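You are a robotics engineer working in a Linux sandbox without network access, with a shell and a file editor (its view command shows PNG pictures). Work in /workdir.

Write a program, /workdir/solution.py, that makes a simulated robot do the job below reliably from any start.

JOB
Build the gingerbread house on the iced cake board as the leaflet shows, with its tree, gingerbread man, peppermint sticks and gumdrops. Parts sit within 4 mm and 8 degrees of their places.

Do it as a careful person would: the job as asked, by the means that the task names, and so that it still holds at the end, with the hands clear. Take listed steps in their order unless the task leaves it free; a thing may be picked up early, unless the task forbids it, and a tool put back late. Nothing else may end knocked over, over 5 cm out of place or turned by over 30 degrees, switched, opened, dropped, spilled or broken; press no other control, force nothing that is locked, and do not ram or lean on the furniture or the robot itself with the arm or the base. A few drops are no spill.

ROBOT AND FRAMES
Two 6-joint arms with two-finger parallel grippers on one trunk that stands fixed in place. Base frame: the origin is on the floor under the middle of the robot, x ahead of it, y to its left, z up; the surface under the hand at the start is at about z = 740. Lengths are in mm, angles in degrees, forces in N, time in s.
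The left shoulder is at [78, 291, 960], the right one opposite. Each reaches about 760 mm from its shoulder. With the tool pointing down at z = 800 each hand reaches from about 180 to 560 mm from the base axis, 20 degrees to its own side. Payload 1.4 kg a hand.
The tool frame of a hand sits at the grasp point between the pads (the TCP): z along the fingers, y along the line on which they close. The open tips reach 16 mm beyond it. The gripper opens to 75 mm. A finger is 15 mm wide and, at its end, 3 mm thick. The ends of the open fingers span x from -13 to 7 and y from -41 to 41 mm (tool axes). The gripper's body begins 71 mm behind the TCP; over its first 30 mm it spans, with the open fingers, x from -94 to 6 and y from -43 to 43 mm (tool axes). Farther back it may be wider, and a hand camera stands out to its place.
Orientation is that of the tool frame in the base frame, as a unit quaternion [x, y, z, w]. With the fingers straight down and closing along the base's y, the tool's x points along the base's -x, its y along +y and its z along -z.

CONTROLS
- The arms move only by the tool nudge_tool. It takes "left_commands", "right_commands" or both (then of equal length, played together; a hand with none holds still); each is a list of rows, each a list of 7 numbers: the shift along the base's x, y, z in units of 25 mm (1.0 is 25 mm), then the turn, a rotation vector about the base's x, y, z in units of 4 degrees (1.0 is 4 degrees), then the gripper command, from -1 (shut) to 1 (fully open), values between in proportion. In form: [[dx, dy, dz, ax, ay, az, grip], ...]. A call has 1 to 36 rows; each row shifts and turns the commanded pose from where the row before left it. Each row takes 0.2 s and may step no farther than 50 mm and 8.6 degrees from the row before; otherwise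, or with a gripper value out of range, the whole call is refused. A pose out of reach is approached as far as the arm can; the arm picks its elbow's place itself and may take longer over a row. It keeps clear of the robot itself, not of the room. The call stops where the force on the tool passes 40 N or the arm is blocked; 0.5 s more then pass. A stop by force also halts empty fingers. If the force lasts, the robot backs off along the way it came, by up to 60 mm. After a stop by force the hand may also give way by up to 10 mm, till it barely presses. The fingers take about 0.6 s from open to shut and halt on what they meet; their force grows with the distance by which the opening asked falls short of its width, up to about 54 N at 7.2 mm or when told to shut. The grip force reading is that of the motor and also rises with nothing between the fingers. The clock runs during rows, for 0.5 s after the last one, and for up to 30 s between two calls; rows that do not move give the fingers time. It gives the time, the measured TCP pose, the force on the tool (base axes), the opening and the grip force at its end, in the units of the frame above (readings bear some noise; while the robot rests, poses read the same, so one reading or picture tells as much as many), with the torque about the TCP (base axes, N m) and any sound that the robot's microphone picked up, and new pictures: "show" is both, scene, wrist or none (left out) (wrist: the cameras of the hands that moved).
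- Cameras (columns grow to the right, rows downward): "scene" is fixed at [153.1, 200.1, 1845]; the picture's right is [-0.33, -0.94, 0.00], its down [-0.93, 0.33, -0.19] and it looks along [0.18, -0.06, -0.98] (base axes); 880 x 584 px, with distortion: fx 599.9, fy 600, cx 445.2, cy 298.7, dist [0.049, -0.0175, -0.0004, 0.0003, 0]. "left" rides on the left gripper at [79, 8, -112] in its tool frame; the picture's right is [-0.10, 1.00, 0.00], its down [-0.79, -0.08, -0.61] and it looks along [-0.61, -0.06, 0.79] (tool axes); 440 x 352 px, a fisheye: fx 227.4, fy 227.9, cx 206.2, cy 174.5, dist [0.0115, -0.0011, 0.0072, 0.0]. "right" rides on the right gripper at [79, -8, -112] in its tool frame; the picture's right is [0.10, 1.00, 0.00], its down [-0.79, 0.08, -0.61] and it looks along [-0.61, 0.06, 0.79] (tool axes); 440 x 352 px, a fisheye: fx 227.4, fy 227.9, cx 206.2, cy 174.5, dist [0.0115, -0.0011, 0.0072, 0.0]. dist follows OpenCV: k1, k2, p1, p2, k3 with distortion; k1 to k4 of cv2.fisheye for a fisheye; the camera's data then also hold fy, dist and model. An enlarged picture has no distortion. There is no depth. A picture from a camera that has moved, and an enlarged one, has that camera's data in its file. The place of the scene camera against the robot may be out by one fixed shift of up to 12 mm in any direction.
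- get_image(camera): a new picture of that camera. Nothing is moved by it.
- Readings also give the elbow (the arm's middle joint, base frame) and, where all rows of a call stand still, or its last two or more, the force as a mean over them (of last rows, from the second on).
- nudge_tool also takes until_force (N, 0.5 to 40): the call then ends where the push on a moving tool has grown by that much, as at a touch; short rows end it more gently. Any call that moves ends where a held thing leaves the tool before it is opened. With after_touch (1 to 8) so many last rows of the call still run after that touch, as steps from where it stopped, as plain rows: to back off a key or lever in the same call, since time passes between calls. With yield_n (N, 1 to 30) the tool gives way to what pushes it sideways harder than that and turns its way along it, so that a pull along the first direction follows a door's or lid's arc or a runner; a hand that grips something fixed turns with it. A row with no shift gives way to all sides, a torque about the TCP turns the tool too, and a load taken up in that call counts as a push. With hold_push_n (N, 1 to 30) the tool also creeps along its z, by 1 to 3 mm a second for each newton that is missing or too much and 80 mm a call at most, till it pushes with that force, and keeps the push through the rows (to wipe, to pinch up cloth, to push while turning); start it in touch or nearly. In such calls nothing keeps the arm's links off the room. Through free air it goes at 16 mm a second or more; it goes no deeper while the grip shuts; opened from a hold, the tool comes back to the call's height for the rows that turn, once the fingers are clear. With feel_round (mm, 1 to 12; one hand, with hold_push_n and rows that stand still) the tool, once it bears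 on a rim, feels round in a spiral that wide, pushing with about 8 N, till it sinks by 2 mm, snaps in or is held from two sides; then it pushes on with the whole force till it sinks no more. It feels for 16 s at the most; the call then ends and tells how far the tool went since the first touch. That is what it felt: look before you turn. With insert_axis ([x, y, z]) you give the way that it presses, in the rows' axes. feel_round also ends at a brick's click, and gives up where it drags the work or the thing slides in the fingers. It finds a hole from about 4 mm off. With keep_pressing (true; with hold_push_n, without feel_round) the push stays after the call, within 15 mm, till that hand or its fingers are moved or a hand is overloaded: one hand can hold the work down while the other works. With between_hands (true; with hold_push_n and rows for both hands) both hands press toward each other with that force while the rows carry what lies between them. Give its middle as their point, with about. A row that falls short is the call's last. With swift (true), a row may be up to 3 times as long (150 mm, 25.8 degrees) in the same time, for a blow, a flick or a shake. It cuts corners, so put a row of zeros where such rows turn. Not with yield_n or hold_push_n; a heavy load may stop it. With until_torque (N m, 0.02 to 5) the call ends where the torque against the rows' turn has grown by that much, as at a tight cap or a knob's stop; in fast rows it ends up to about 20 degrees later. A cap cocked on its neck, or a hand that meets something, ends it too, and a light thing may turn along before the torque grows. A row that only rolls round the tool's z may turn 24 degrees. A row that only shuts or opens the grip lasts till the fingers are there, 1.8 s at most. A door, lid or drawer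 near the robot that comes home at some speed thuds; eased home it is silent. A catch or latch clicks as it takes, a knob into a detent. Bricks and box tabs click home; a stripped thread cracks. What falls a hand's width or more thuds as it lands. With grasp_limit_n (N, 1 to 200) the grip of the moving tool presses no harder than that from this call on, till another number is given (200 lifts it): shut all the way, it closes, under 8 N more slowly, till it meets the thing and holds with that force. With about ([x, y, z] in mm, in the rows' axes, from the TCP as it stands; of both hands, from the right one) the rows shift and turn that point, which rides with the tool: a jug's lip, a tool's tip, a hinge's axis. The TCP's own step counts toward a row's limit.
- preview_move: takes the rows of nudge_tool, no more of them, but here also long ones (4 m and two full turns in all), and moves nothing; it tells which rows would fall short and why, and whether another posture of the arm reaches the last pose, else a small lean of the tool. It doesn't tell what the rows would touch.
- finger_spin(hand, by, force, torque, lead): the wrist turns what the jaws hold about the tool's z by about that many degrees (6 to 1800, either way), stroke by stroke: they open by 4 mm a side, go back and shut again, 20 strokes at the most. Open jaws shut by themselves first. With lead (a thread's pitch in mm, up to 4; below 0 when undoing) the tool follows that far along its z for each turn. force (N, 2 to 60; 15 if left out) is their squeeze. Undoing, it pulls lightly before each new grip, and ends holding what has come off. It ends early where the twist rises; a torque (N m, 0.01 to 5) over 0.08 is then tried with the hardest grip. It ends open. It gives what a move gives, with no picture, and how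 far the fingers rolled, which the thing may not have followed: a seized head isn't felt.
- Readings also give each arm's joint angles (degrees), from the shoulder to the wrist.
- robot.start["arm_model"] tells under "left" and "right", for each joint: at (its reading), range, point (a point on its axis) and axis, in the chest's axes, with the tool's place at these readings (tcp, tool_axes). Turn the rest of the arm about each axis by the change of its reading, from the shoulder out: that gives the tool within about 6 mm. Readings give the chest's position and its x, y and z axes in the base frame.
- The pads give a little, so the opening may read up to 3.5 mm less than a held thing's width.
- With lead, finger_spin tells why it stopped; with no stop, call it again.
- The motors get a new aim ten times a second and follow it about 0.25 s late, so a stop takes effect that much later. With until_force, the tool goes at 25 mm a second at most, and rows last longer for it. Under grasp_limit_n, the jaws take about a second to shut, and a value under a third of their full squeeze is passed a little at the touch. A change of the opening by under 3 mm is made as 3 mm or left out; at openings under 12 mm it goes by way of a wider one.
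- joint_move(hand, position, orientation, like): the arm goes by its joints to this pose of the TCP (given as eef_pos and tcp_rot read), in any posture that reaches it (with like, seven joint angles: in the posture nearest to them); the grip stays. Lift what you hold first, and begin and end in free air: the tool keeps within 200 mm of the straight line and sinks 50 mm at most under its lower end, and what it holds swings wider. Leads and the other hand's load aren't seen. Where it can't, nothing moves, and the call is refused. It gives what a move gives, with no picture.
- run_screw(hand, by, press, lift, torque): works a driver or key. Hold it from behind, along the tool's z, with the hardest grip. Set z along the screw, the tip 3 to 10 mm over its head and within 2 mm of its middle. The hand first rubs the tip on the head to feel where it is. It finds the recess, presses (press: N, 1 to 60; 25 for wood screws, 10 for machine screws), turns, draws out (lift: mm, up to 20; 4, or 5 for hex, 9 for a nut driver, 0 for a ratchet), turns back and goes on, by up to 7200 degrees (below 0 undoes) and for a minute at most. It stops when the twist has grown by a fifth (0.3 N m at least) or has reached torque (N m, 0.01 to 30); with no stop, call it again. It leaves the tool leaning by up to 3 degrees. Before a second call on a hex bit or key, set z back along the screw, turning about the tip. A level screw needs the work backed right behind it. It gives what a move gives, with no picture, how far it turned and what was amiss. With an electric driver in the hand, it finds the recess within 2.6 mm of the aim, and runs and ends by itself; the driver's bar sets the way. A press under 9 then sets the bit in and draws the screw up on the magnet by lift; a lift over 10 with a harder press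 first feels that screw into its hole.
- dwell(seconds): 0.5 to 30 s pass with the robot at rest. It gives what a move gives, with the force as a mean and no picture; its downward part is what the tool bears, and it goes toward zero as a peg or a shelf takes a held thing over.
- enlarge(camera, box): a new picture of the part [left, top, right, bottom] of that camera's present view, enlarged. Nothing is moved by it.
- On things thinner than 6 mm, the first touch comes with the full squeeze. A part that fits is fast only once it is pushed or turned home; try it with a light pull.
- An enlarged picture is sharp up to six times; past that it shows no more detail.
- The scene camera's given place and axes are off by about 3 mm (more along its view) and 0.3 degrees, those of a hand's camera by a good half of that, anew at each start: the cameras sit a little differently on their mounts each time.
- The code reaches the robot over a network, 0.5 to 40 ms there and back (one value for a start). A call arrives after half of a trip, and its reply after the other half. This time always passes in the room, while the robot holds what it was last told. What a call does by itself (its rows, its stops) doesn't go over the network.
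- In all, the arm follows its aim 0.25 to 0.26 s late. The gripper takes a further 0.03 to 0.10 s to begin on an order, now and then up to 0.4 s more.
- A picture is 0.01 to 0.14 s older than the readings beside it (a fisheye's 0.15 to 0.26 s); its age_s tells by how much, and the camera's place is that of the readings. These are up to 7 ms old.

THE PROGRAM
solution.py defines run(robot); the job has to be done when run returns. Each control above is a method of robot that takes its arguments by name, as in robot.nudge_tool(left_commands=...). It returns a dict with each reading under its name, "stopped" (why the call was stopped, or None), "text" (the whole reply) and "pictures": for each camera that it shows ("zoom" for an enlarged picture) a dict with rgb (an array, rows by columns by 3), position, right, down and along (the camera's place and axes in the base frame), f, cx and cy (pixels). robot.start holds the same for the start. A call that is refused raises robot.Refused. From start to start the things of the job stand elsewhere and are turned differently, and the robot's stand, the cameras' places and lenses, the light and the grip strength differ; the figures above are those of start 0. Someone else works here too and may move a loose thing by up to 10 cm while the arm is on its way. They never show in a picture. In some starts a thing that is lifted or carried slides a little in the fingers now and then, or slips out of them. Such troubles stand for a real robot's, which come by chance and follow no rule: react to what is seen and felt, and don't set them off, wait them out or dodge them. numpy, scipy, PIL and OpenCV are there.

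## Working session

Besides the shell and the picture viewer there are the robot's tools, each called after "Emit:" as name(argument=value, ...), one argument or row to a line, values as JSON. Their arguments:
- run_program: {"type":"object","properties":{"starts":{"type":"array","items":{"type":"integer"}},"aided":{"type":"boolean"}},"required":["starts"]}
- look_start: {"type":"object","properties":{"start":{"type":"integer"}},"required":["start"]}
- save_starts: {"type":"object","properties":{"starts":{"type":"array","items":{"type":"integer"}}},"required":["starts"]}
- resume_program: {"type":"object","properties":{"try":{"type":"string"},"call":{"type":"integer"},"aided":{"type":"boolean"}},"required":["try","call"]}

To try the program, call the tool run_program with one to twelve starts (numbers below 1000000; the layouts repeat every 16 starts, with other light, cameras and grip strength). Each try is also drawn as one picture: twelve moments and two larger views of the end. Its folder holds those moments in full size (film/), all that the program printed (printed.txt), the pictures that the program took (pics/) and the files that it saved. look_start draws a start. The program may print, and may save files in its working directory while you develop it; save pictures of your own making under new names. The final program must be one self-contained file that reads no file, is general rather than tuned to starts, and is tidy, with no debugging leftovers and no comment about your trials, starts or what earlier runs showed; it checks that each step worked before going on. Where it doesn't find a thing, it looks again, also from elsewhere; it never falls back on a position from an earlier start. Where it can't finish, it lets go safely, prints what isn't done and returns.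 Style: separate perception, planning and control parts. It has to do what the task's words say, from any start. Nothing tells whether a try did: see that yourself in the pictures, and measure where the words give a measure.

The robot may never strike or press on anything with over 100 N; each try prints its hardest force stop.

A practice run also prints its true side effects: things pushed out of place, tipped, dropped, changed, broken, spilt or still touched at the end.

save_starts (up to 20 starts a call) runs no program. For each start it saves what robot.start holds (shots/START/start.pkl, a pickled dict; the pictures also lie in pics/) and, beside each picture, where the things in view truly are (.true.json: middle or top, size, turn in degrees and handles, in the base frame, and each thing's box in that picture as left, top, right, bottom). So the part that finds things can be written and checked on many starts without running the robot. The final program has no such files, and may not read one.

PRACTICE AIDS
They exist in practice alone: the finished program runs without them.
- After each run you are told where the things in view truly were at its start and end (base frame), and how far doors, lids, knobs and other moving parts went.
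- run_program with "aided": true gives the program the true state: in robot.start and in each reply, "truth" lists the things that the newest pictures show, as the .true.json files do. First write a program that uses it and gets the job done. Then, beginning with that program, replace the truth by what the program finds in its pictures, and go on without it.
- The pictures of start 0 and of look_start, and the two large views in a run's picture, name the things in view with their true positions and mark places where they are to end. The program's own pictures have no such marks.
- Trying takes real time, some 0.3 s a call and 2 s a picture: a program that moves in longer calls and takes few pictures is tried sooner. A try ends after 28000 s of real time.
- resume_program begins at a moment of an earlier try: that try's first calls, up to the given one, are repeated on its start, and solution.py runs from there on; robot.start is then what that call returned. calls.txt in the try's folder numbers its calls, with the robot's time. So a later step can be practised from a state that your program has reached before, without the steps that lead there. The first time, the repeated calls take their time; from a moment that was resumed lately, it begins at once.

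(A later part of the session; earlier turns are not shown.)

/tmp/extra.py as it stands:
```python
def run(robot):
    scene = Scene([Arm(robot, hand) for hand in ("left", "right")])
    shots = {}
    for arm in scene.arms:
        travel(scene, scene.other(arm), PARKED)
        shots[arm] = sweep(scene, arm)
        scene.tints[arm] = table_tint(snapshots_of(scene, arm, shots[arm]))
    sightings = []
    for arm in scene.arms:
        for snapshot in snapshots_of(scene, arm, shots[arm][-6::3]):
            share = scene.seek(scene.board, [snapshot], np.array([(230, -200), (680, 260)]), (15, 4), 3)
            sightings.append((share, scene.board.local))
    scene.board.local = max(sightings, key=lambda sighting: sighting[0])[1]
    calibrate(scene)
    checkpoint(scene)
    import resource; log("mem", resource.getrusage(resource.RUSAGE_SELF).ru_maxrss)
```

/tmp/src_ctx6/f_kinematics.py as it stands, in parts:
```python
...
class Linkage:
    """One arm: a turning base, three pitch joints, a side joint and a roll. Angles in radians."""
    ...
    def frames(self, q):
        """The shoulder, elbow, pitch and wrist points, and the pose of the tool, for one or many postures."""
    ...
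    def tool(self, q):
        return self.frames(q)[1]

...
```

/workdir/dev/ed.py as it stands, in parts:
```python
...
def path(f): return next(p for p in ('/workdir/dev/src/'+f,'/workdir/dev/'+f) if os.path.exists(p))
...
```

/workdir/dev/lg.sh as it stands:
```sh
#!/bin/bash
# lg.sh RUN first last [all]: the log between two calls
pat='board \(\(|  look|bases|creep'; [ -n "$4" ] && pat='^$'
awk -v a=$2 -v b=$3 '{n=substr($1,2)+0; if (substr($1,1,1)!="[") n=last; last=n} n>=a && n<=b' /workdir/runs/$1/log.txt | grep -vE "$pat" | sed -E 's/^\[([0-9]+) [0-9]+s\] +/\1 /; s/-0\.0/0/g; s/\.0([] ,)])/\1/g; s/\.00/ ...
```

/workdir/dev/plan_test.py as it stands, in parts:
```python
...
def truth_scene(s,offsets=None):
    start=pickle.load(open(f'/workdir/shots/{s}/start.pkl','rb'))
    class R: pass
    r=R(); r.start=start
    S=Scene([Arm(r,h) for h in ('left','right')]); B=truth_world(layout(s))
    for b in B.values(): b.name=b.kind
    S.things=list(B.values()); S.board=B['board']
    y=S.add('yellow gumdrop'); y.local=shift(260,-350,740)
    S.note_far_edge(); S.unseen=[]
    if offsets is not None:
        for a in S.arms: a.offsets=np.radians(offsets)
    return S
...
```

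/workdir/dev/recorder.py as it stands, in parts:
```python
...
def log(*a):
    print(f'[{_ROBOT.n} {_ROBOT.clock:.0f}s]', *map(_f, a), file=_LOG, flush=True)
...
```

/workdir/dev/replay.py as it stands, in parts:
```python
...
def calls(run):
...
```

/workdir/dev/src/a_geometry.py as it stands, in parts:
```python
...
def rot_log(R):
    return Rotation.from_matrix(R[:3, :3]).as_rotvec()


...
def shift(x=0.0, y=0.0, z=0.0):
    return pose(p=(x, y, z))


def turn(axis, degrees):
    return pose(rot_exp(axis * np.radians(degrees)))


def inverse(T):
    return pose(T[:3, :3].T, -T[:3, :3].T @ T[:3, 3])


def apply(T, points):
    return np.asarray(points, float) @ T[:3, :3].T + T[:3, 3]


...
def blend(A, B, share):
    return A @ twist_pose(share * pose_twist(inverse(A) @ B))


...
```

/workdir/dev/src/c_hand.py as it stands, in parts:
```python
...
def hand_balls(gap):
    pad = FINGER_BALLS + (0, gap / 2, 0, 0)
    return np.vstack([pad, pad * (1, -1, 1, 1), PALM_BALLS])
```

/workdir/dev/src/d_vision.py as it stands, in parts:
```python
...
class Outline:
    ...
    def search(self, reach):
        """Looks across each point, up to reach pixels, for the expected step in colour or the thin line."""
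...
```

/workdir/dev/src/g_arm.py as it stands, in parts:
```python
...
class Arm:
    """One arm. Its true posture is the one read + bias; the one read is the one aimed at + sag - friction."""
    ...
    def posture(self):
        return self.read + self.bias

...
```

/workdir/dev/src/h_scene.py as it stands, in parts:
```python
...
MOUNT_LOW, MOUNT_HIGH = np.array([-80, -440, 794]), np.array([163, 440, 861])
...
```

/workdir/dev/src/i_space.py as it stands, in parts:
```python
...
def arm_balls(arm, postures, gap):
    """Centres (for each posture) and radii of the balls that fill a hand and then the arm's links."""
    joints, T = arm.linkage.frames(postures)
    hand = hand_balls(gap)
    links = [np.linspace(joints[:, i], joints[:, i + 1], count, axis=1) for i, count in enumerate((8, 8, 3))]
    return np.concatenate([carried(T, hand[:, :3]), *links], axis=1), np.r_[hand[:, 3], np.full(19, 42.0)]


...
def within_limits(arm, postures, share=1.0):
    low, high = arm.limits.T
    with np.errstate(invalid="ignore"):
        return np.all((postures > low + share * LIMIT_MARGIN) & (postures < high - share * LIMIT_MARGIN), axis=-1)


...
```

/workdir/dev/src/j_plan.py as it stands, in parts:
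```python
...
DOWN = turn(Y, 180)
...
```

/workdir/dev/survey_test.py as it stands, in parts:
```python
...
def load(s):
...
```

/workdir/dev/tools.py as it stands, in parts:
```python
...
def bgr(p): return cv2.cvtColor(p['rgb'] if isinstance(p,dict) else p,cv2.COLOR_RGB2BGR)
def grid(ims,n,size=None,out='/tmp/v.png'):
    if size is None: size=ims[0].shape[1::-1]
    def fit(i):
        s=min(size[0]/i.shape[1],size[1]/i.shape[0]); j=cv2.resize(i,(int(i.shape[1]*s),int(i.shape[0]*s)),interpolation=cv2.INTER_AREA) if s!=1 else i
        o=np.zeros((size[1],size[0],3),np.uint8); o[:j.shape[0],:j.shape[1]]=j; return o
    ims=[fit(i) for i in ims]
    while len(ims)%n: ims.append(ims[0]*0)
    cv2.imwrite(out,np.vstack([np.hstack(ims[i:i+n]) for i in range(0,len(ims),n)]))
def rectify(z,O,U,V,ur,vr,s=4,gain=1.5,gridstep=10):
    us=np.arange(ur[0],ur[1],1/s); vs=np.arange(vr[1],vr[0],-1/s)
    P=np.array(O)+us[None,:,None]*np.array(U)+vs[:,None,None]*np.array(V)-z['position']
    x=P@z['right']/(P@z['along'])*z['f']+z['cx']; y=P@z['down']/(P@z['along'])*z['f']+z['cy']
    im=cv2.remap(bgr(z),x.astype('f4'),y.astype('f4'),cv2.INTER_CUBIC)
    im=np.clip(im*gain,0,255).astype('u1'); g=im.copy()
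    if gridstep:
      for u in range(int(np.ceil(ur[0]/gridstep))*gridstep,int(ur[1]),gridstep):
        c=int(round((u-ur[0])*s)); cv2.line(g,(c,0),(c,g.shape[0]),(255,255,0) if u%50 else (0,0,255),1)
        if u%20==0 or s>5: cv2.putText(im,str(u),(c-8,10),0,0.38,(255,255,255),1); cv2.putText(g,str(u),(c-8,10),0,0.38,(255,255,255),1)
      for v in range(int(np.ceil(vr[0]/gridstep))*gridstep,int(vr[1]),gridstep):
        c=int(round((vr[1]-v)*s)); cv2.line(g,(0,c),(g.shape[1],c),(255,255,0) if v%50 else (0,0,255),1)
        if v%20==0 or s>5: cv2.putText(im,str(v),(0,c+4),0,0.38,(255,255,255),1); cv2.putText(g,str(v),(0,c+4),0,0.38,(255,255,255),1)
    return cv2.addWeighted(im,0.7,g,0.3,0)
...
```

```bash
cd /workdir/dev; cat src/c_hand.py; cat > /tmp/body.py <<'E'
from looks import *
import re
for d in sorted(glob.glob('/workdir/runs/0[23]*_start*')):
    if not os.path.exists(d+'/log.txt'): continue
    ns=[int(m[1]) for m in re.finditer(r"\[(\d+) \d+s\] INTERRUPTED .*(robot's body|outside)",open(d+'/log.txt').read())]
    if not ns: continue
    _,C=calls(os.path.basename(d)); st=C[0][3]; C={c[0]:c for c in C}
    for n in ns:
        _,name,args,r=C[n]; hand='left' if 'left_commands' in args else 'right'
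        L=Linkage(st,hand); q=np.radians(np.array(r[hand+'_joint angles'])[Linkage.JOINTS])
        J,T=L.frames(q); hb=hand_balls(r[hand+'_finger_gap']); c=apply(T,hb[:,:3])
        dist=np.linalg.norm(np.maximum(np.maximum(MOUNT_LOW-c,c-MOUNT_HIGH),0),axis=1)-hb[:,3]; i=dist.argmin()
        o='left' if hand=='right' else 'right'
        print(os.path.basename(d),n,hand,'q',np.degrees(q).round(),'tcp',T[:3,3].round(),'z',T[:3,2].round(1),'x',T[:3,0].round(1),'mount',dist.min().round(),hb[i].round(),'wrist',J[3].round(),'other',np.round(r[o+'_eef_pos']), 'outside' in r['text'])
E
./py /tmp/body.py
```

```text
from b_kit import *

# ======================================================================================
# The hand's shape, in the tool frame
# ======================================================================================

# A finger, level by level: z, its least x, its thickness. Its front is flat.
FINGER_LEVELS = [(-62, -92, 24.4), (-53, -92, 23.9), (-35, -39, 16.7), (-23, -31, 11.4), (-11, -23.4, 6.9),
                 (1, -15.5, 4.9), (11.3, -6.3, 3.0), (13.3, -4.3, 2.5)]
FINGER_FRONT, WIDEST = 6.2, 75.0
FINGERS = {side: loft([(z, x, FINGER_FRONT, min(0, side * t), max(0, side * t)) for z, x, t in FINGER_LEVELS], HAND)
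           for side in (1, -1)}
PALM = block((-97, -43, -96), (6, 43, -62), UNSURE) + block((-73, -29, -200), (-15, 29, -96), UNSURE)


def ball_row(first, last, radius):
    count = int(np.linalg.norm(np.subtract(last, first)) / (1.1 * radius)) + 2
    return np.c_[np.linspace(first, last, count), np.full(count, radius)]


# Balls (x, y, z, radius) that fill the hand; those of a finger are counted from its pad.
FINGER_BALLS = np.vstack([ball_row((back + r, r, z), (7 - r, r, z), r) for z, back, r in (
    (14, -6, 2), (11, -8.5, 2), (7.5, -11.5, 2.2), (4, -14.5, 2.5), (0, -17.5, 2.8), (-5, -21, 3.2), (-11, -25, 3.8),
    (-18, -30, 5), (-27, -37, 7), (-39, -58, 9.5), (-54, -96, 13))])
PALM_BALLS = np.vstack([*(ball_row((-80, y, -79), (-11, y, -79), 19) for y in (-26, 0, 26)),
                        ball_row((-46, 0, -115), (-44, 0, -175), 34), (-84, 0, -97, 19),
                        ball_row((-15, 0, -125), (66, 0, -125), 13), (83, 0, -122, 24)])


def hand_balls(gap):
    pad = FINGER_BALLS + (0, gap / 2, 0, 0)
    return np.vstack([pad, pad * (1, -1, 1, 1), PALM_BALLS])
029_start36 159 right q [101. -17.  97.  79. 137.  61.] tcp [ 111.  -56. 1104.] z [ 0.7  0.4 -0.6] x [-0.5 -0.3 -0.8] mount 227.0 [ 5. 40. 14.  2.] wrist [  22. -103. 1244.] other [325.  37. 845.] False
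029_start36 160 right q [101. -17.  97.  79. 137.  61.] tcp [ 111.  -56. 1104.] z [ 0.7  0.4 -0.6] x [-0.5 -0.3 -0.8] mount 227.0 [ 5. 40. 14.  2.] wrist [  22. -103. 1244.] other [325.  37. 845.] False
029_start36 161 right q [101. -16.  97.  79. 137.  61.] tcp [ 111.  -54. 1103.] z [ 0.7  0.4 -0.6] x [-0.5 -0.3 -0.8] mount 226.0 [ 5. 40. 14.  2.] wrist [  22.  -99. 1243.] other [325.  37. 845.] False
038_start52 159 right q [ 99. -10.  91.  76. 135.  58.] tcp [ 107.  -18. 1110.] z [ 0.7  0.4 -0.7] x [-0.6 -0.3 -0.8] mount 234.0 [  5. -40.  14.   2.] wrist [  24.  -68. 1252.] other [329.  40. 844.] False
038_start52 160 right q [ 99. -10.  91.  76. 135.  59.] tcp [ 107.  -17. 1110.] z [ 0.7  0.4 -0.6] x [-0.6 -0.3 -0.8] mount 234.0 [  5. -40.  14.   2.] wrist [  24.  -68. 1252.] other [329.  40. 844.] False
038_start52 499 right q [ 43.  12. 145.  28.  96. -26.] tcp [ 208. -213.  783.] z [ 0.  -0.1 -1. ] x [-0.3 -0.9  0.1] mount 2.0 [ -6.  33. -54.  13.] wrist [ 221. -149.  942.] other [ 222.  379. 1088.] False
038_start52 948 left q [ 98.  -4. 101.  68. 133.  52.] tcp [ 110.    6. 1036.] z [ 0.7 -0.3 -0.7] x [-0.5  0.5 -0.7] mount 158.0 [  5. -10.  14.   2.] wrist [  23.   30. 1183.] other [311. -54. 848.] False
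038_start53 379 right q [101. -18. 112.  76. 143.  93.] tcp [ 121.  -60. 1047.] z [ 0.8  0.3 -0.6] x [-0.6  0.1 -0.8] mount 163.0 [  5. -40.  14.   2.] wrist [  21. -105. 1180.] other [336.  44. 928.] False
038_start53 719 left q [ 51.  33. 156. -82. 145.  56.] tcp [382.  84. 849.] z [ 1.   0.1 -0.2] x [-0.1 -0.7 -0.7] mount 35.0 [ -44.    0. -175.   34.] wrist [221.  99. 908.] other [ 337.   50. 1036.] False
038_start53 728 left q [ 68.  56. 106. -69.  81.   3.] tcp [ 256. -274.  832.] z [ 0.2 -1.  -0.1] x [-0.1  0.  -1. ] mount 30.0 [ -44.    0. -175.   34.] wrist [ 223. -114.  886.] other [ 182. -341. 1005.] False
038_start53 1390 right q [ 13.  39.  87.  36.  91. -78.] tcp [ 543. -238.  838.] z [ 0.3  0.1 -1. ] x [ 0. -1. -0.] mount 314.0 [-80.  26. -79.  19.] wrist [ 491. -202.  998.] other [197. 295. 923.] True
038_start58 277 right q [ 99. -10. 121.  47. 143.  29.] tcp [139. -24. 997.] z [ 0.8  0.3 -0.6] x [-0.2 -0.7 -0.7] mount 104.0 [ 5. 39. 14.  2.] wrist [  22.  -51. 1120.] other [346.  87. 930.] False
```

```bash
cd /workdir/dev; grep -E "seek yellow|mount" ../runs/038_start53/log.txt | cut -c1-200; grep -E "mount" ../runs/038_start*/log.txt | cut -c1-120; cat plan4.py; cat build.py; cat recorder.py 2>/dev/null || ls
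```

```text
[79 148s] mount (351,0.77) 4.65 -0.67
[79 148s] seek yellow gumdrop ((0.18,140,529,0),(0.00,272,-292,0),(0.00,272,-236,0),(0.00,360,632,0),(0.00,480,-208,0),(0.00,272,-316,0),(0.00,468,-344,0),(0.00,316,-320,0),(0.00,324,-224,0),(0.00,320
[81 180s] seek yellow gumdrop ((0.17,141,535,0),(0.00,148,455,0),(0.11,141,511,0),(0.00,160,635,0),(0.00,152,559,0),(0.00,152,583,0),(0.00,148,431,0),(0.00,148,479,0),(0.00,156,607,0),(0.00,184,635,0)
[82 180s] seek yellow gumdrop ((0.14,139,533,0),(0.14,139,511,0),(0.00,148,451,0),(0.00,152,559,0),(0.00,157,639,0),(0.00,148,475,0),(0.00,152,583,0),(0.00,156,611,0),(0.00,148,427,0),(0.00,184,635,0)
[83 180s] seek yellow gumdrop ((0.11,139,532,0),(0.13,138,511,0),(0.00,148,451,0),(0.00,160,642,0),(0.00,152,559,0),(0.00,148,475,0),(0.00,152,583,0),(0.00,148,427,0),(0.00,156,611,0),(0.00,187,639,0)
[84 180s] seek yellow gumdrop ((0.11,138,531,0),(0.11,138,511,0),(0.00,148,462,0),(0.00,148,434,0),(0.00,158,640,0),(0.00,152,558,0),(0.00,152,582,0),(0.00,156,606,0),(0.00,148,486,0),(0.00,186,637,0)
[86 188s] seek yellow gumdrop ((0.00,148,462,0),(0.00,148,434,0),(0.00,148,486,0),(0.00,148,230,0),(0.00,148,254,0),(0.00,148,278,0),(0.00,148,302,0),(0.00,148,326,0),(0.00,148,350,0),(0.00,148,374,0)
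[88 193s] seek yellow gumdrop ((0.00,290,634,0),(0.00,314,634,0),(0.00,338,634,0),(0.00,362,634,0),(0.00,362,610,0),(0.00,290,430,0),(0.00,290,454,0),(0.00,290,478,0),(0.00,290,502,0),(0.00,290,526,0)
[90 198s] seek yellow gumdrop ((0.00,290,230,0),(0.00,290,254,0),(0.00,290,278,0),(0.00,290,302,0),(0.04,290,320,0),(0.00,290,350,0),(0.03,291,376,0),(0.00,290,398,0),(0.00,290,422,0),(0.00,290,446,0)
[92 204s] seek yellow gumdrop ((0.00,144,30,0),(0.00,144,54,0),(0.00,144,78,0),(0.00,144,102,0),(0.00,144,126,0),(0.00,144,150,0),(0.00,144,174,0),(0.00,148,198,0),(0.00,148,222,0),(0.00,148,246,0))
[94 209s] seek yellow gumdrop ((0.00,470,430,0),(0.00,470,430,0),(0.00,470,430,0),(0.00,470,430,0),(0.00,470,430,0),(0.00,470,430,0),(0.00,470,430,0),(0.00,470,430,0),(0.00,470,430,0),(0.00,470,430,0)
[96 215s] seek yellow gumdrop ((0.00,290,30,0),(0.00,290,54,0),(0.00,290,78,0),(0.00,290,102,0),(0.00,290,126,0),(0.07,290,152,0),(0.00,290,174,0),(0.00,290,198,0),(0.00,290,222,0),(0.00,290,246,0))
[98 220s] seek yellow gumdrop ((0.00,470,230,0),(0.00,470,230,0),(0.00,470,230,0),(0.00,470,230,0),(0.00,470,230,0),(0.00,470,230,0),(0.00,470,230,0),(0.00,470,230,0),(0.00,470,230,0),(0.00,470,230,0)
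[100 225s] seek yellow gumdrop ((0.00,144,-170,0),(0.00,144,-146,0),(0.00,144,-122,0),(0.00,144,-98,0),(0.00,144,-74,0),(0.00,144,-50,0),(0.00,144,-26,0),(0.00,144,-2,0),(0.00,144,22,0),(0.00,144,46,0
[102 230s] seek yellow gumdrop ((0.00,470,30,0),(0.00,470,30,0),(0.00,470,30,0),(0.00,470,30,0),(0.00,470,30,0),(0.00,470,30,0),(0.00,470,30,0),(0.00,470,30,0),(0.00,470,30,0),(0.00,470,30,0))
[104 234s] seek yellow gumdrop ((0.00,290,-170,0),(0.00,290,-146,0),(0.00,290,-122,0),(0.00,290,-98,0),(0.00,290,-74,0),(0.00,290,-50,0),(0.00,290,-26,0),(0.00,290,-2,0),(0.00,290,22,0),(0.00,290,46,0
[106 239s] seek yellow gumdrop ((0.00,470,-170,0),(0.00,470,-146,0),(0.00,470,-122,0),(0.00,470,-98,0),(0.00,494,-170,0),(0.00,494,-146,0),(0.00,494,-122,0),(0.00,494,-98,0),(0.00,518,-170,0),(0.00,51
[108 245s] seek yellow gumdrop ((0.94,167,-214,0))
../runs/038_start49/log.txt:[78 139s] mount (191,0.73) -0.20 0.91
../runs/038_start51/log.txt:[79 149s] mount (29,0.53) -3.89 0.08
../runs/038_start52/log.txt:[78 152s] mount (388,0.70) -9.01 -0.36
../runs/038_start53/log.txt:[79 148s] mount (351,0.77) 4.65 -0.67
../runs/038_start54/log.txt:[78 149s] mount (0,0.00) 0.00 0.00
../runs/038_start55/log.txt:[78 144s] mount (0,0.00) 0.00 0.00
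../runs/038_start58/log.txt:[79 148s] mount (59,0.49) -1.04 0.12
../runs/038_start59/log.txt:[78 146s] mount (15,0.24) 7.94 -0.09
../runs/038_start60/log.txt:[78 142s] mount (0,0.00) 0.00 0.00
../runs/038_start63/log.txt:[78 145s] mount (2,1.00) -0.80 0.01
from plan_test import *
import j_plan
j_plan.log=lambda *a: print('   ',*[round(v,1) if isinstance(v,float) else v for v in a],flush=True)
for s in map(int,sys.argv[1:]):
    S=truth_scene(s); t0=time.time(); print(s); t=plan_board_shift(S,leaflet()); print(s,f'{time.time()-t0:.0f}s',t and (t.arm.hand,t.place[:2,3].round(),round(yaw_of(t.place))),flush=True)
"""build.py [final | extra.py]: joins src/*.py into /workdir/solution.py"""
import sys,glob,re
arg=sys.argv[1] if len(sys.argv)>1 else ''
parts=[]
for f in sorted(glob.glob('/workdir/dev/src/?_*.py')):
    s=open(f).read(); s=re.sub(r'^from [a-z]_\w+ import \*\n+','',s,flags=re.M); parts.append(s.strip('\n'))
s='\n\n\n'.join(parts)+'\n'
if arg=='final':
    s=re.sub(r'^\s*log\(.*\n','',s,flags=re.M); s=re.sub(r'^.*# DEV\n','',s,flags=re.M)
else:
    if arg: s+='\n\n'+open(arg).read()
    s+=open('/workdir/dev/recorder.py').read()
open('/workdir/solution.py','w').write(s); compile(s,'solution.py','exec'); print(len(s.splitlines()),'lines')


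# ---------------- development only ----------------
import pickle as _pickle, sys as _sys, traceback as _tb, time as _time
class _Recorder:
    def __init__(s, robot):
        s._r, s.start, s.Refused, s.n = robot, robot.start, robot.Refused, 0
        s._f = open('calls.pkl', 'wb'); s._dump('start', {}, robot.start); s.clock = 0; s.base = 0; s.truth = robot.start.get('truth')
    def _dump(s, name, args, reply):
        light = dict(reply)
        if 'pictures' in light: light['pictures'] = {k: {a: b for a, b in p.items() if a != 'rgb'} for k, p in light['pictures'].items()}
        _pickle.dump((s.n, name, args, light), s._f); s._f.flush()
    def __getattr__(s, name):
        def call(**args):
            s.n += 1
            reply = getattr(s._r, name)(**args); s._dump(name, args, reply); s.clock = reply.get('clock', s.clock)
            if reply.get('truth'):
                t = reply['truth']; t = t['things'] if isinstance(t, dict) else t; names = {x['name'] for x in t}
                old = s.truth or []; old = old['things'] if isinstance(old, dict) else old
                s.truth = t + [x for x in old if sum(y['name'] == x['name'] for y in t) < sum(y['name'] == x['name'] for y in old) and all(np.linalg.norm(np.subtract(y['centre'], x['centre'])) > 6 or y['name'] != x['name'] or ('tree' in x['name'] and abs((y['yaw'] - x['yaw'] + 90) % 180 - 90) > 45) for y in t)]
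            return reply
        return call
_LOG = None; _ROBOT = None
def _f(a):
    if isinstance(a, (float, np.floating)): return f'{a:.2f}'
    if isinstance(a, np.ndarray): return '[' + ' '.join(f'{v:.1f}' for v in a.ravel()) + ']'
    if isinstance(a, (list, tuple)): return '(' + ','.join(_f(v) for v in a) + ')'
    return str(a)
def log(*a):
    print(f'[{_ROBOT.n} {_ROBOT.clock:.0f}s]', *map(_f, a), file=_LOG, flush=True)
def degrees_of(T):
    v = pose_twist(T); v[3:] = np.degrees(v[3:]); return v
_SCENE = None
_view_init = View.__init__
def _numbered(s, picture, camera):
    _view_init(s, picture, camera); s.n = _ROBOT.n if _ROBOT else 0
View.__init__ = _numbered
def _bodies():
    return [*_SCENE.things, _SCENE.mount, *(b for a in _SCENE.arms for b in (*a.parts, a.camera))]
def show(fit, views):
    import os
    B = _bodies(); ix = lambda b: B.index(b) if b in B else None
    with open('looks.pkl', 'ab') as f:
        _pickle.dump(dict(n=_ROBOT.n, bodies=[(b.name, b.local, ix(b.parent), _SCENE.places.get(b)) for b in B], views=[(v.n, ix(v.camera)) for v in views],
                          free=[ix(b) for b in fit.free], start=fit.start, prior=np.diag(fit.prior) ** -0.5, watched=sorted({ix(o.body) for o in fit.outlines}), truth=_ROBOT.truth,
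                          tints=[_SCENE.tints.get(a) for a in _SCENE.arms]), f)
    os.makedirs('fits', exist_ok=True); ims = []
    for view in views:
        im = np.clip(view.rgb[..., ::-1] * (150 / max(np.percentile(view.rgb, 80), 30)), 0, 255).astype('u1').copy()
        for o in fit.outlines:
            if o.view is not view: continue
            px = view.pixels(apply(inverse(view.camera.world) @ o.body.world, o.points))
            for p, mi, w in zip(px, o.misses(), o.weight):
                if np.isfinite(p).all() and np.abs(p).max() < 2000:
                    cv2.circle(im, tuple(np.round(p * 16).astype(int).tolist()), 14, (0, 255, 0) if w > 0.3 and abs(mi) < 1.8 else (0, 0, 255), -1, cv2.LINE_AA, 4)
        pad = np.zeros((440, 440, 3), 'u1'); pad[:im.shape[0], :im.shape[1]] = im[:440, :440]; ims.append(pad)
    cv2.imwrite(f'fits/{_ROBOT.n:04d}.jpg', np.hstack(ims))
def true_place(part, transfer):
    if getattr(getattr(transfer, "step", None), "site", None): return None
    t = _ROBOT.truth
    if not t: return None
    t = t['things'] if isinstance(t, dict) else t
    b = [x for x in t if 'board' in x['name']]
    if b: _ROBOT.board = b[0]
    b = _ROBOT.board; B = inverse(shift(*b['centre'][:2], 750) @ turn(Z, b['yaw'])); c = apply(transfer.place, corners(part).mean(axis=0))
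    key = part.name.split()[-1] if 'tree' not in part.name else 'tree'
    t = [x for x in t if key in x['name']]
    if not t: return None
    x = min(t, key=lambda x: np.linalg.norm(apply(B, x['centre']) - c))
    return transfer.place[:3, :3].T @ (apply(B, x['centre']) - c), int((x['yaw'] - b['yaw'] + 45) % 90 - 45), x['tilt']
def true_all(scene):
    class T: pass
    out = []
    for part, place in scene.places.items():
        T.place = place; t = true_place(part, T)
        out.append(f"\n    {part.name}: {_f(t)}")
    return ''.join(out)
def _key(r):
    return np.r_[r['left_eef_pos'], r['right_eef_pos'], r['left_joint angles'], r['right_joint angles'], r['clock'] / 10]
def checkpoint(scene):
    reply = _ROBOT.dwell(seconds=0.5)
    state = dict(things=[(b.name, b.local, scene.things.index(b.parent) if b.parent in scene.things else None, scene.places.get(b)) for b in scene.things],
                 arms=[(a.aim, a.offsets, a.bias, a.sag, a.opening, a.camera.local, scene.tints[a]) for a in scene.arms], far=scene.far_edge, table=scene.table, mount=scene.mount.local,
                 start=_ROBOT.first, n=_ROBOT.n, truth=_ROBOT.truth, extra={k: v for k, v in scene.__dict__.items() if k in ('board_start',)})
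    _pickle.dump(state, open(f'state_{_ROBOT.n}.pkl', 'wb')); np.save(f'state_{_ROBOT.n}.npy', _key(reply)); log('STATE', _ROBOT.n, 'cpu', _time.process_time())
_STATE = None
def _resume(robot):
    global _STATE
    import glob
    robot.first = robot.start
    if robot.start['clock'] < 1: return
    d, f = min((np.linalg.norm(np.load(f) - _key(robot.start)), f) for f in sorted(glob.glob('/workdir/runs/*/state_*.npy'), reverse=True))
    _STATE = _pickle.load(open(f[:-3] + 'pkl', 'rb')); robot.first = _STATE['start']; robot.n = _STATE['n']; robot.truth = _STATE['truth']
    robot.now, robot.start = robot.start, robot.first
    log('resumed', f, d)
def resumed(scene):
    global _SCENE
    state, _SCENE = _STATE, scene
    if not state: return None
    scene.things = [Body(n, T, SHAPES[n]) for n, T, p, _ in state['things']]; scene.board = scene.things[0]; scene.unseen = []; scene.far_edge = state['far']
    scene.table, scene.mount.local = state['table'], state['mount']; scene.__dict__.update(state['extra'])
    for b, (n, T, p, place) in zip(scene.things, state['things']):
        b.parent = None if p is None else scene.things[p]
        if place is not None: scene.places[b] = place
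    for a, s in zip(scene.arms, state['arms']):
        a.aim, a.offsets, a.bias, a.sag, a.opening, a.camera.local, scene.tints[a] = s; a._note(_ROBOT.now); a.wanted = a.read
    return scene
_survey, _leaflet, _build = survey, leaflet, build
def survey(scene):
    if not resumed(scene): _survey(scene)
def leaflet():
    if not _SCENE: return _leaflet()
    return [[s for s in g if not any(b.name == s.name and any(np.allclose(place, p) for p in s.places) for b, place in _SCENE.places.items())] for g in _leaflet()]
def build(scene, steps):
    checkpoint(scene); return _build(scene, steps)
_run = run
def run(robot):
    global _LOG, _ROBOT
    np.set_printoptions(suppress=True, precision=2, linewidth=200)
    _ROBOT = _Recorder(robot); _LOG = open('log.txt', 'w')
    _resume(_ROBOT)
    try: _run(_ROBOT)
    except Exception:
        _tb.print_exc(file=_LOG); _LOG.flush(); print("CRASH", _tb.format_exc().splitlines()[-1])
```

```bash
cd /workdir/dev; cat > /tmp/exp.py <<'E'
def run(robot):
    arms = [Arm(robot, h) for h in ("left", "right")]
    rng = np.random.default_rng(1); out = []
    def dist(arm, q, gap=75):
        c, r = arm_balls(arm, q[None], gap); c = c[0]; k = np.r_[0:len(r) - 19, len(r) - 11:len(r)]
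        return (np.linalg.norm(np.maximum(np.maximum(MOUNT_LOW - c, c - MOUNT_HIGH), 0), axis=1) - r)[k].min()
    def row(a, b, g):
        return [*((b[:3, 3] - a[:3, 3]) / 25).tolist(), *(np.degrees(rot_log(b @ inverse(a))) / 4).tolist(), g]
    while len(out) < 420:
        arm = arms[len(out) % 2]; s = arm.linkage.side
        p = (rng.uniform(120, 230), s * rng.uniform(-160, 200), rng.uniform(760, 900))
        T = shift(*p) @ turn(Z, rng.uniform(0, 360)) @ turn(Y, rng.uniform(0, 80)) @ turn(Z, rng.uniform(0, 360)) @ DOWN
        d = np.array([1, 0, 0.]) if rng.random() < 0.7 else np.array([0, 0, 1.])
        A = shift(*(90 * d)) @ T
        qa, qb = arm.linkage.posture(A), arm.linkage.posture(T)
        if not (within_limits(arm, qa, 0.5) and within_limits(arm, qb, 0.5)) or max(qa[0], qb[0]) > 1.5: continue
        if not (dist(arm, qa) > 45 and -30 < dist(arm, qb) < 15): continue
        mid = [arm.linkage.tool(arm.read + k * (qa - arm.read) + np.radians([0, -25, 0, 0, 0, 0]) * np.sin(np.pi * k)) for k in (0.25, 0.5, 0.75)]
        line = [arm.aim, *mid, A, T]
        try:
            r = robot.preview_move(**{arm.hand + "_commands": [row(a, b, 1 if len(out) % 4 < 2 else -0.2) for a, b in zip(line, line[1:])]})
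        except robot.Refused as e:
            r = dict(text="REFUSED " + str(e))
        out.append((arm.hand, A, T, r["text"]))
        if len(out) < 4: print(r["text"][:600])
    import pickle; pickle.dump(out, open("probes.pkl", "wb"))
E
./py build.py /tmp/exp.py
```

```text
2552 lines
```

Emit:
run_program(
  starts=[52],
)

```text
start 52: the program ran to its end; ended at 9 s after 420 calls; force stops 0; side effects: none; picture: runs/046_start52/film.png
truly, at the start (base frame, mm): iced cake board middle [311.0, 23.0, 752.0], turned -1.0 degrees; gingerbread wall middle [186.0, 248.0, 779.0], turned -89.0 degrees; doorway gable middle [290.0, 249.0, 801.0], turned -89.0 degrees; tree half middle [400.0, 388.0, 789.0], turned -93.0 degrees; gingerbread roof middle [213.0, -225.0, 752.0], turned -7.0 degrees; gingerbread wall middle [238.0, 248.0, 779.0], turned -89.0 degrees; window gable middle [342.0, 250.0, 801.0], turned -89.0 degrees; tree half middle [452.0, 386.0, 789.0], turned -93.0 degrees; gingerbread roof middle [302.0, -438.0, 752.0], turned -22.0 degrees; gingerbread door cookie middle [296.0, 394.0, 773.0], turned -93.0 degrees; gingerbread man middle [348.0, 391.0, 778.0], turned -93.0 degrees; gingerbread chimney middle [410.0, -316.0, 763.0], turned -163.0 degrees; peppermint stick middle [414.0, -139.0, 775.0], turned -124.0 degrees; peppermint stick middle [392.0, -173.0, 775.0], turned -124.0 degrees; red gumdrop middle [404.0, -257.0, 750.0], turned 30.0 degrees; green gumdrop middle [333.0, -306.0, 750.0], turned 132.0 degrees
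truly, at the end (base frame, mm): iced cake board middle [311.0, 23.0, 752.0], turned -1.0 degrees; gingerbread wall middle [186.0, 248.0, 779.0], turned -89.0 degrees; doorway gable middle [290.0, 249.0, 801.0], turned -89.0 degrees; tree half middle [400.0, 388.0, 789.0], turned -93.0 degrees; gingerbread roof middle [213.0, -225.0, 752.0], turned -7.0 degrees; gingerbread wall middle [238.0, 248.0, 779.0], turned -89.0 degrees; window gable middle [342.0, 250.0, 801.0], turned -89.0 degrees; tree half middle [452.0, 386.0, 789.0], turned -93.0 degrees; gingerbread roof middle [302.0, -438.0, 752.0], turned -22.0 degrees; gingerbread door cookie middle [296.0, 394.0, 773.0], turned -93.0 degrees; gingerbread man middle [348.0, 391.0, 778.0], turned -93.0 degrees; gingerbread chimney middle [410.0, -316.0, 763.0], turned -163.0 degrees; peppermint stick middle [414.0, -139.0, 775.0], turned -124.0 degrees; peppermint stick middle [392.0, -173.0, 775.0], turned -124.0 degrees; red gumdrop middle [404.0, -257.0, 750.0], turned 30.0 degrees; green gumdrop middle [333.0, -306.0, 750.0], turned 132.0 degrees
left hand would fall short: row 4, 5 (row 4: the arm would meet the other arm; short by 60.0 mm and 9.0 degrees; no clear posture reaches the last pose from here; it does with the tool turned by [-23.0, 19.0, -1.0] degrees about the base axes)
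right hand would fall short: row 5 (row 5: the arm would meet the robot's body; short by 29.0 mm and 0.0 degrees; no clear posture reaches the last pose from here)
left hand would fall short: row 5 (row 5: the arm would meet the robot's body; short by 8.0 mm and 0.0 degrees; no clear posture reaches the last pose from here; it does with the tool turned by [-13.0, 7.0, 1.0] degrees about the base axes)
```

```bash
cd /workdir/dev; cat > /tmp/probe.py <<'E'
from looks import *
import re
from i_space import *
d,C=calls('046_start52'); st=C[0][3]; P=pickle.load(open(d+'/probes.pkl','rb'))
L={h:Linkage(st,h) for h in ('left','right')}
print(np.degrees(L['left'].limits).T, L['left'].wrist_to_tcp, L['left'].lengths, L['left'].base)
hit,free=[],[]
for i,(h,A,T,t) in enumerate(P):
    gap=75 if i%4<2 else 30
    m=re.search(r"short: row 5 \(row 5: the arm would meet the robot's body; short by ([\d.]+) mm and ([\d.]+)",t)
    if m:
        s=float(m[1]); hit.append((h,blend(T,A,s/90),gap,s,(A-T)[:3,3]/90))
    elif 'fall short' not in t: free.append((h,T,gap))
print(len(hit),len(free))
pickle.dump((hit,free,L),open('/tmp/probe.pkl','wb'))
def box(c): return np.linalg.norm(np.maximum(np.maximum(MOUNT_LOW-c,c-MOUNT_HIGH),0),axis=-1)
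import collections
K=collections.defaultdict(list)
for h,T,gap,s,dd in hit:
    hb=hand_balls(gap); D=box(apply(T,hb[:,:3]))-hb[:,3]; i=D.argmin(); K[tuple(np.round(np.abs(hb[i])*(np.sign(hb[i,0]),1,-1,1),-0).astype(int))].append(int(D[i]))
for k,v in sorted(K.items(),key=lambda kv:-len(kv[1])): print(np.array(k),sorted(v))
K=collections.defaultdict(list); print('free')
for h,T,gap in free:
    hb=hand_balls(gap); D=box(apply(T,hb[:,:3]))-hb[:,3]; i=D.argmin(); K[tuple(np.round(np.abs(hb[i])*(np.sign(hb[i,0]),1,-1,1),-0).astype(int))].append(int(D[i]))
for k,v in sorted(K.items(),key=lambda kv:-len(kv[1])): print(np.array(k),sorted(v))
E
./py /tmp/probe.py
```

```text
[[-148.  -88.    2.  -88.    2. -118.]
 [ 173.  118.  175.   88.  178.  118.]] [ 44.    -0.01 166.27] [263.95 252.26  74.01] [ 60. 300. 960.]
205 108
[  5  17 -14   2] [0, 0, 0, 0, 0, 1, 1, 2, 3, 3, 3, 4, 4, 7, 7, 10, 12, 12, 12, 12, 15, 16, 16, 17, 17, 17, 17, 17, 18, 19, 21, 21, 22]
[  5  40 -14   2] [-2, -1, -1, -1, -1, 0, 0, 0, 0, 0, 0, 0, 0, 0, 1, 1, 1, 1, 1, 1, 1, 1, 2, 2, 2, 2, 2, 2, 3, 3, 3, 39]
[ -6  50 -54  13] [-3, -1, 0, 0, 2, 2, 2, 3, 3, 3, 4, 4, 5, 5, 5, 5]
[ -4  40 -14   2] [-2, -2, -1, -1, -1, 0, 0, 0, 0, 0, 1, 1, 4]
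[  83    0 -122   24] [-11, -11, -11, -10, -9, -8, -4, -2, -2, -1, 11, 19]
[ -4  17 -14   2] [-2, -2, 3, 4, 4, 7, 11, 15, 21]
[ -6  28 -54  13] [15, 17, 17, 18, 19, 19, 22, 22]
[-83  50 -54  13] [-6, -6, -2, -2, -1, -1, 0, 3]
[  0  44 -27   7] [1, 1, 1, 2, 2, 2, 4]
[-83  28 -54  13] [-1, 10, 12, 14, 15, 17, 57]
[-80  26 -79  19] [11, 14, 17, 18]
[  0  22 -27   7] [11, 12, 14, 19]
[ 4 41 -5  3] [1, 1, 1]
[  2  20 -18   5] [8, 9, 16]
[ -2  24 -39  10] [6, 10, 12]
[ 4 40 -4  2] [-1, 1, 1]
[-21  19 -11   4] [13, 16, 19]
[-15  18   0   3] [19, 20]
[  2  42 -18   5] [1, 2]
[-25  42 -18   5] [1, 1]
[ 4 18  0  3] [0, 2]
[ 4 18 -4  2] [2, 14]
[-25  20 -18   5] [18, 22]
[ 5 40 -8  2] [1, 2]
[ 4 40  0  3] [1, 2]
[  3  19 -11   4] [6, 13]
[ 4 18 -5  3] [15, 17]
[  66    0 -125   13] [0]
[-57  50 -54  13] [1]
[-30  22 -27   7] [19]
[ -2  40 -14   2] [-1]
[  5  40 -11   2] [0]
[-12  24 -39  10] [17]
[-9 40 -8  2] [-1]
[  0  17 -14   2] [6]
[ 2 18 -4  2] [-2]
[-19  28 -54  13] [17]
[-57  28 -54  13] [19]
[  3  41 -11   4] [1]
[  3  40 -14   2] [-2]
[  1  40 -14   2] [0]
[-70  50 -54  13] [1]
[  5  17 -11   2] [4]
[-30  44 -27   7] [5]
free
[  5  17 -14   2] [-1, 0, 0, 1, 2, 6, 6, 10, 10, 10, 13, 13, 14, 14, 15, 15, 16, 16, 26, 32, 33, 34]
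[  5  40 -14   2] [-1, 0, 1, 2, 4, 5, 6, 6, 6, 6, 9, 9, 9, 10, 12, 12, 13, 14]
[ -4  40 -14   2] [0, 1, 1, 1, 3, 3, 4, 5, 6, 7, 10, 11, 11]
[ -4  17 -14   2] [-2, -1, -1, 2, 3, 3, 10, 10, 15, 22, 30]
[  83    0 -122   24] [-12, -1, 0, 4, 5, 7, 10, 12, 12, 14]
[ -6  50 -54  13] [2, 7, 9, 11]
[  0  44 -27   7] [3, 10, 11]
[  2  20 -18   5] [5, 11, 15]
[ -2  47 -39  10] [9, 9, 12]
[-48  24 -39  10] [28, 32]
[ -6  28 -54  13] [25, 26]
[ 4 40 -4  2] [2, 13]
[ 4 18 -4  2] [16]
[-32  50 -54  13] [13]
[-83  28 -54  13] [10]
[  2  42 -18   5] [13]
[-83  50 -54  13] [7]
[  5  40 -11   2] [14]
[ 5 17 -8  2] [24]
[  1  17 -14   2] [-2]
[  0  17 -14   2] [0]
[  0  22 -27   7] [25]
[ 2 40  0  3] [-2]
[ 4 40  0  3] [5]
[  66    0 -125   13] [-6]
[  3  41 -11   4] [0]
[-21  19 -11   4] [17]
```

```bash
cd /workdir/dev; cat ev.py | head -30; ./py ev.py 038_start53 1384 1394; W=220 ./lg.sh 038_start53 1383 1400 all | grep -v creep; cat ../runs/038_start53/printed.txt | tail -5; cp ../runs/038_start53/film.png /tmp/v.png
```

```text
import sys
sys.path.insert(0,'/workdir/dev')
from replay import calls
import numpy as np
def ev(run,a,b,key=None):
    d,C=calls(run)
    for n,name,args,r in C:
        if a<=n<=b and name in('nudge_tool','dwell'):
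            h='left' if 'left_commands' in args else 'right'
            t=r.get('truth') or []; t=t['things'] if isinstance(t,dict) else t
            print(n,h,len(args.get(h+'_commands',[])),'t',r['clock'],np.round(r[h+'_eef_pos']),'gap',r[h+'_finger_gap'],'F',r[h+'_finger_force'],r['stopped'] and r['stopped'][:60],[l for l in r['text'].split('\n') if 'sound' in l or 'heard' in l or 'thud' in l])
        elif a<=n<=b and key:
            t=r.get('truth') or []; t=t['things'] if isinstance(t,dict) else t
            print(n,[(x['centre'],x['yaw'],x['tilt']) for x in t if key in x['name']])
if __name__=='__main__':
    ev(sys.argv[1],int(sys.argv[2]),int(sys.argv[3]),sys.argv[4] if len(sys.argv)>4 else None)
1384 right 26 t 1768.6 [ 480. -249.  899.] gap 29.8 F 0.1 None []
1386 right 10 t 1771.3 [ 498. -246.  856.] gap 29.8 F 0.0 None []
1388 right 10 t 1774.0 [ 526. -240.  831.] gap 29.8 F 0.0 None []
1390 right 12 t 1775.7 [ 543. -238.  838.] gap 29.8 F 0.1 stopped in row 6 (right hand): the arm was blocked (forearm  []
1391 right 1 t 1776.4 [ 550. -236.  839.] gap 29.8 F 0.1 None []
1392 right 3 t 1777.6 [ 550. -236.  839.] gap 29.8 F 0.0 None []
1393 right 9 t 1779.9 [ 543. -237.  888.] gap 29.8 F 0.1 None []
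1394 right 13 t 1784.0 [ 466. -251.  889.] gap 29.8 F 0.0 None []
1383 STATE 1383 cpu 1208.45
1383 PLAN stick right 0.10 0 20 [0 0 -1 0 0 55] 
1385 look stick (147,0.92) (11,0.50) hand [0.2 0 -1.4] thing [-1.7 -0.2] -1.90
1387 look stick (147,0.93) (16,0.62) hand [-0.3 -0.8 -2.5] thing [0.4 -2.4] 0.20
1388 RESYNC right [-0.4 -2.6 -2 -11.9 -1.6 1.1]
1389 look stick (108,0.79) (11,0.44) hand [-2.4 -6.1 -6.1] thing [0.4 -3.2] -0.10
1389 hover 10 [-15 -54.3 -27.4] [11.7 -3.3 0.5]
1390 INTERRUPTED right stopped in row 6 (right hand): the arm was blocked (forearm on something outside); the commanded pose is now the measured one ()
1390 TROUBLE Stopped stopped in row 6 (right hand): the arm was blocked (forearm on something outside); the commanded pose is now the measured one
1393 PLAN stick right 0.10 0 20 [0.1 0 -1 -0.6 0.2 55] 
1395 look stick (139,0.93) (10,0.50) hand [0.3 0.6 -1.5] thing [-0.7 4.7] 00
1397 look stick (141,0.92) (12,0.50) hand [0 0.3 -1.6] thing [1 1.1] -0.10
1399 look stick (129,0.88) (13,0.42) hand [0.9 0 0.1] thing [-0.5 0.2] 0.10
1399 hover 10 [0.6 -0.8 0] [-0.1 -0.3 0.3]
Giving up a step: the yellow gumdrop is out of reach
Not done: yellow gumdrop
```

View /tmp/v.png

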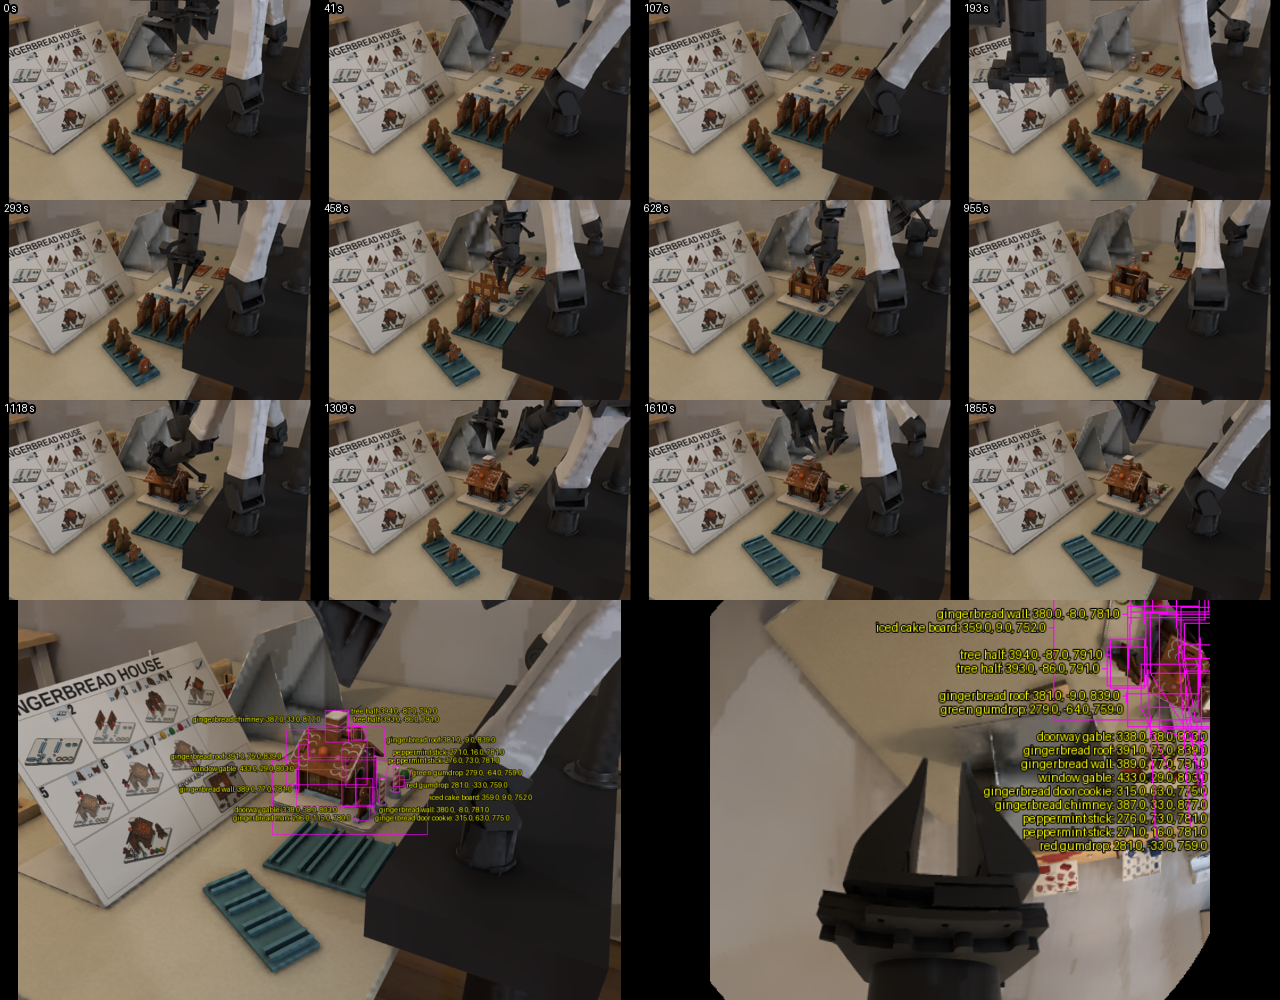

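```bash
cd /workdir/dev; cat tools.py | head -50; cat > /tmp/stand.py <<'E'
from tools import *
import pickle
ims=[]
for s in (5,4,9,10):
    st=pickle.load(open(f'/workdir/shots/{s}/start.pkl','rb')); p=st['pictures']['scene']
    im=np.clip(bgr(p['rgb'])*1.3,0,255).astype('u1').copy()
    R=np.array([p['right'],p['down'],p['along']])
    def px(P):
        c=R@(np.array(P,float)-p['position']); return (int(c[0]/c[2]*p['f']+p['cx']),int(c[1]/c[2]*p['f']+p['cy']))
    for x in (500,550,600,650):
        for z,col in ((740,(0,255,0)),(1000,(0,0,255))):
            cv2.line(im,px((x,-500,z)),px((x,0,z)),col,1); cv2.putText(im,str(x),px((x,-500,z)),0,0.4,col,1)
    ims.append(im); print(s,np.round(p['position']))
grid(ims,2,(760,504))
E
./py /tmp/stand.py
```

```text
import numpy as np, cv2, pickle, glob, json
def bgr(p): return cv2.cvtColor(p['rgb'] if isinstance(p,dict) else p,cv2.COLOR_RGB2BGR)
def grid(ims,n,size=None,out='/tmp/v.png'):
    if size is None: size=ims[0].shape[1::-1]
    def fit(i):
        s=min(size[0]/i.shape[1],size[1]/i.shape[0]); j=cv2.resize(i,(int(i.shape[1]*s),int(i.shape[0]*s)),interpolation=cv2.INTER_AREA) if s!=1 else i
        o=np.zeros((size[1],size[0],3),np.uint8); o[:j.shape[0],:j.shape[1]]=j; return o
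    ims=[fit(i) for i in ims]
    while len(ims)%n: ims.append(ims[0]*0)
    cv2.imwrite(out,np.vstack([np.hstack(ims[i:i+n]) for i in range(0,len(ims),n)]))
def rectify(z,O,U,V,ur,vr,s=4,gain=1.5,gridstep=10):
    us=np.arange(ur[0],ur[1],1/s); vs=np.arange(vr[1],vr[0],-1/s)
    P=np.array(O)+us[None,:,None]*np.array(U)+vs[:,None,None]*np.array(V)-z['position']
    x=P@z['right']/(P@z['along'])*z['f']+z['cx']; y=P@z['down']/(P@z['along'])*z['f']+z['cy']
    im=cv2.remap(bgr(z),x.astype('f4'),y.astype('f4'),cv2.INTER_CUBIC)
    im=np.clip(im*gain,0,255).astype('u1'); g=im.copy()
    if gridstep:
      for u in range(int(np.ceil(ur[0]/gridstep))*gridstep,int(ur[1]),gridstep):
        c=int(round((u-ur[0])*s)); cv2.line(g,(c,0),(c,g.shape[0]),(255,255,0) if u%50 else (0,0,255),1)
        if u%20==0 or s>5: cv2.putText(im,str(u),(c-8,10),0,0.38,(255,255,255),1); cv2.putText(g,str(u),(c-8,10),0,0.38,(255,255,255),1)
      for v in range(int(np.ceil(vr[0]/gridstep))*gridstep,int(vr[1]),gridstep):
        c=int(round((vr[1]-v)*s)); cv2.line(g,(0,c),(g.shape[1],c),(255,255,0) if v%50 else (0,0,255),1)
        if v%20==0 or s>5: cv2.putText(im,str(v),(0,c+4),0,0.38,(255,255,255),1); cv2.putText(g,str(v),(0,c+4),0,0.38,(255,255,255),1)
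    return cv2.addWeighted(im,0.7,g,0.3,0)
def plot(rows,size=(1400,240),out='/tmp/v.png'):
    """rows: list of (title, [series...]); a series is y or (x, y)"""
    ims=[]
    for title,series in rows:
        S=[(np.arange(len(s)),np.asarray(s)) if not isinstance(s,tuple) else tuple(map(np.asarray,s)) for s in series]
        x0,x1=min(s[0].min() for s in S),max(s[0].max() for s in S); y0,y1=min(np.nanmin(s[1]) for s in S),max(np.nanmax(s[1]) for s in S)
        im=np.full((size[1],size[0],3),255,'u1'); px=lambda x,y:np.c_[45+(x-x0)/(x1-x0+1e-9)*(size[0]-55),size[1]-18-(y-y0)/(y1-y0+1e-9)*(size[1]-30)].astype(int)
        def ticks(a,b):
            st=10**np.floor(np.log10((b-a+1e-9)/3)); st*=(1 if (b-a)/st<8 else 2 if (b-a)/st<16 else 5); return np.arange(np.ceil(a/st)*st,b,st)
        for t in ticks(y0,y1): p=px(np.array([x0,x1]),np.array([t,t])); cv2.line(im,tuple(p[0].tolist()),tuple(p[1].tolist()),(220,)*3); cv2.putText(im,f'{t:.3g}',(2,p[0,1]+4),0,0.4,(0,0,0))
        for t in ticks(x0,x1): p=px(np.array([t,t]),np.array([y0,y1])); cv2.line(im,tuple(p[0].tolist()),tuple(p[1].tolist()),(220,)*3); cv2.putText(im,f'{t:.4g}',(p[0,0]-8,size[1]-4),0,0.4,(0,0,0))
        for (x,y),col in zip(S,[(200,0,0),(0,0,0),(0,0,220),(0,150,0),(200,0,200),(0,150,200)]*5):
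            p=px(x,np.nan_to_num(y)); cv2.polylines(im,[p.reshape(-1,1,2)],False,col,1,cv2.LINE_AA)
            for a in p: cv2.circle(im,tuple(a.tolist()),2,col,-1)
        cv2.putText(im,title,(60,14),0,0.5,(0,0,0)); ims.append(im)
    cv2.imwrite(out,np.vstack(ims))
5 [ -37.  880. 1204.]
4 [   2. 1081. 1597.]
9 [-266.  685. 1940.]
10 [  35.  205. 1841.]
```

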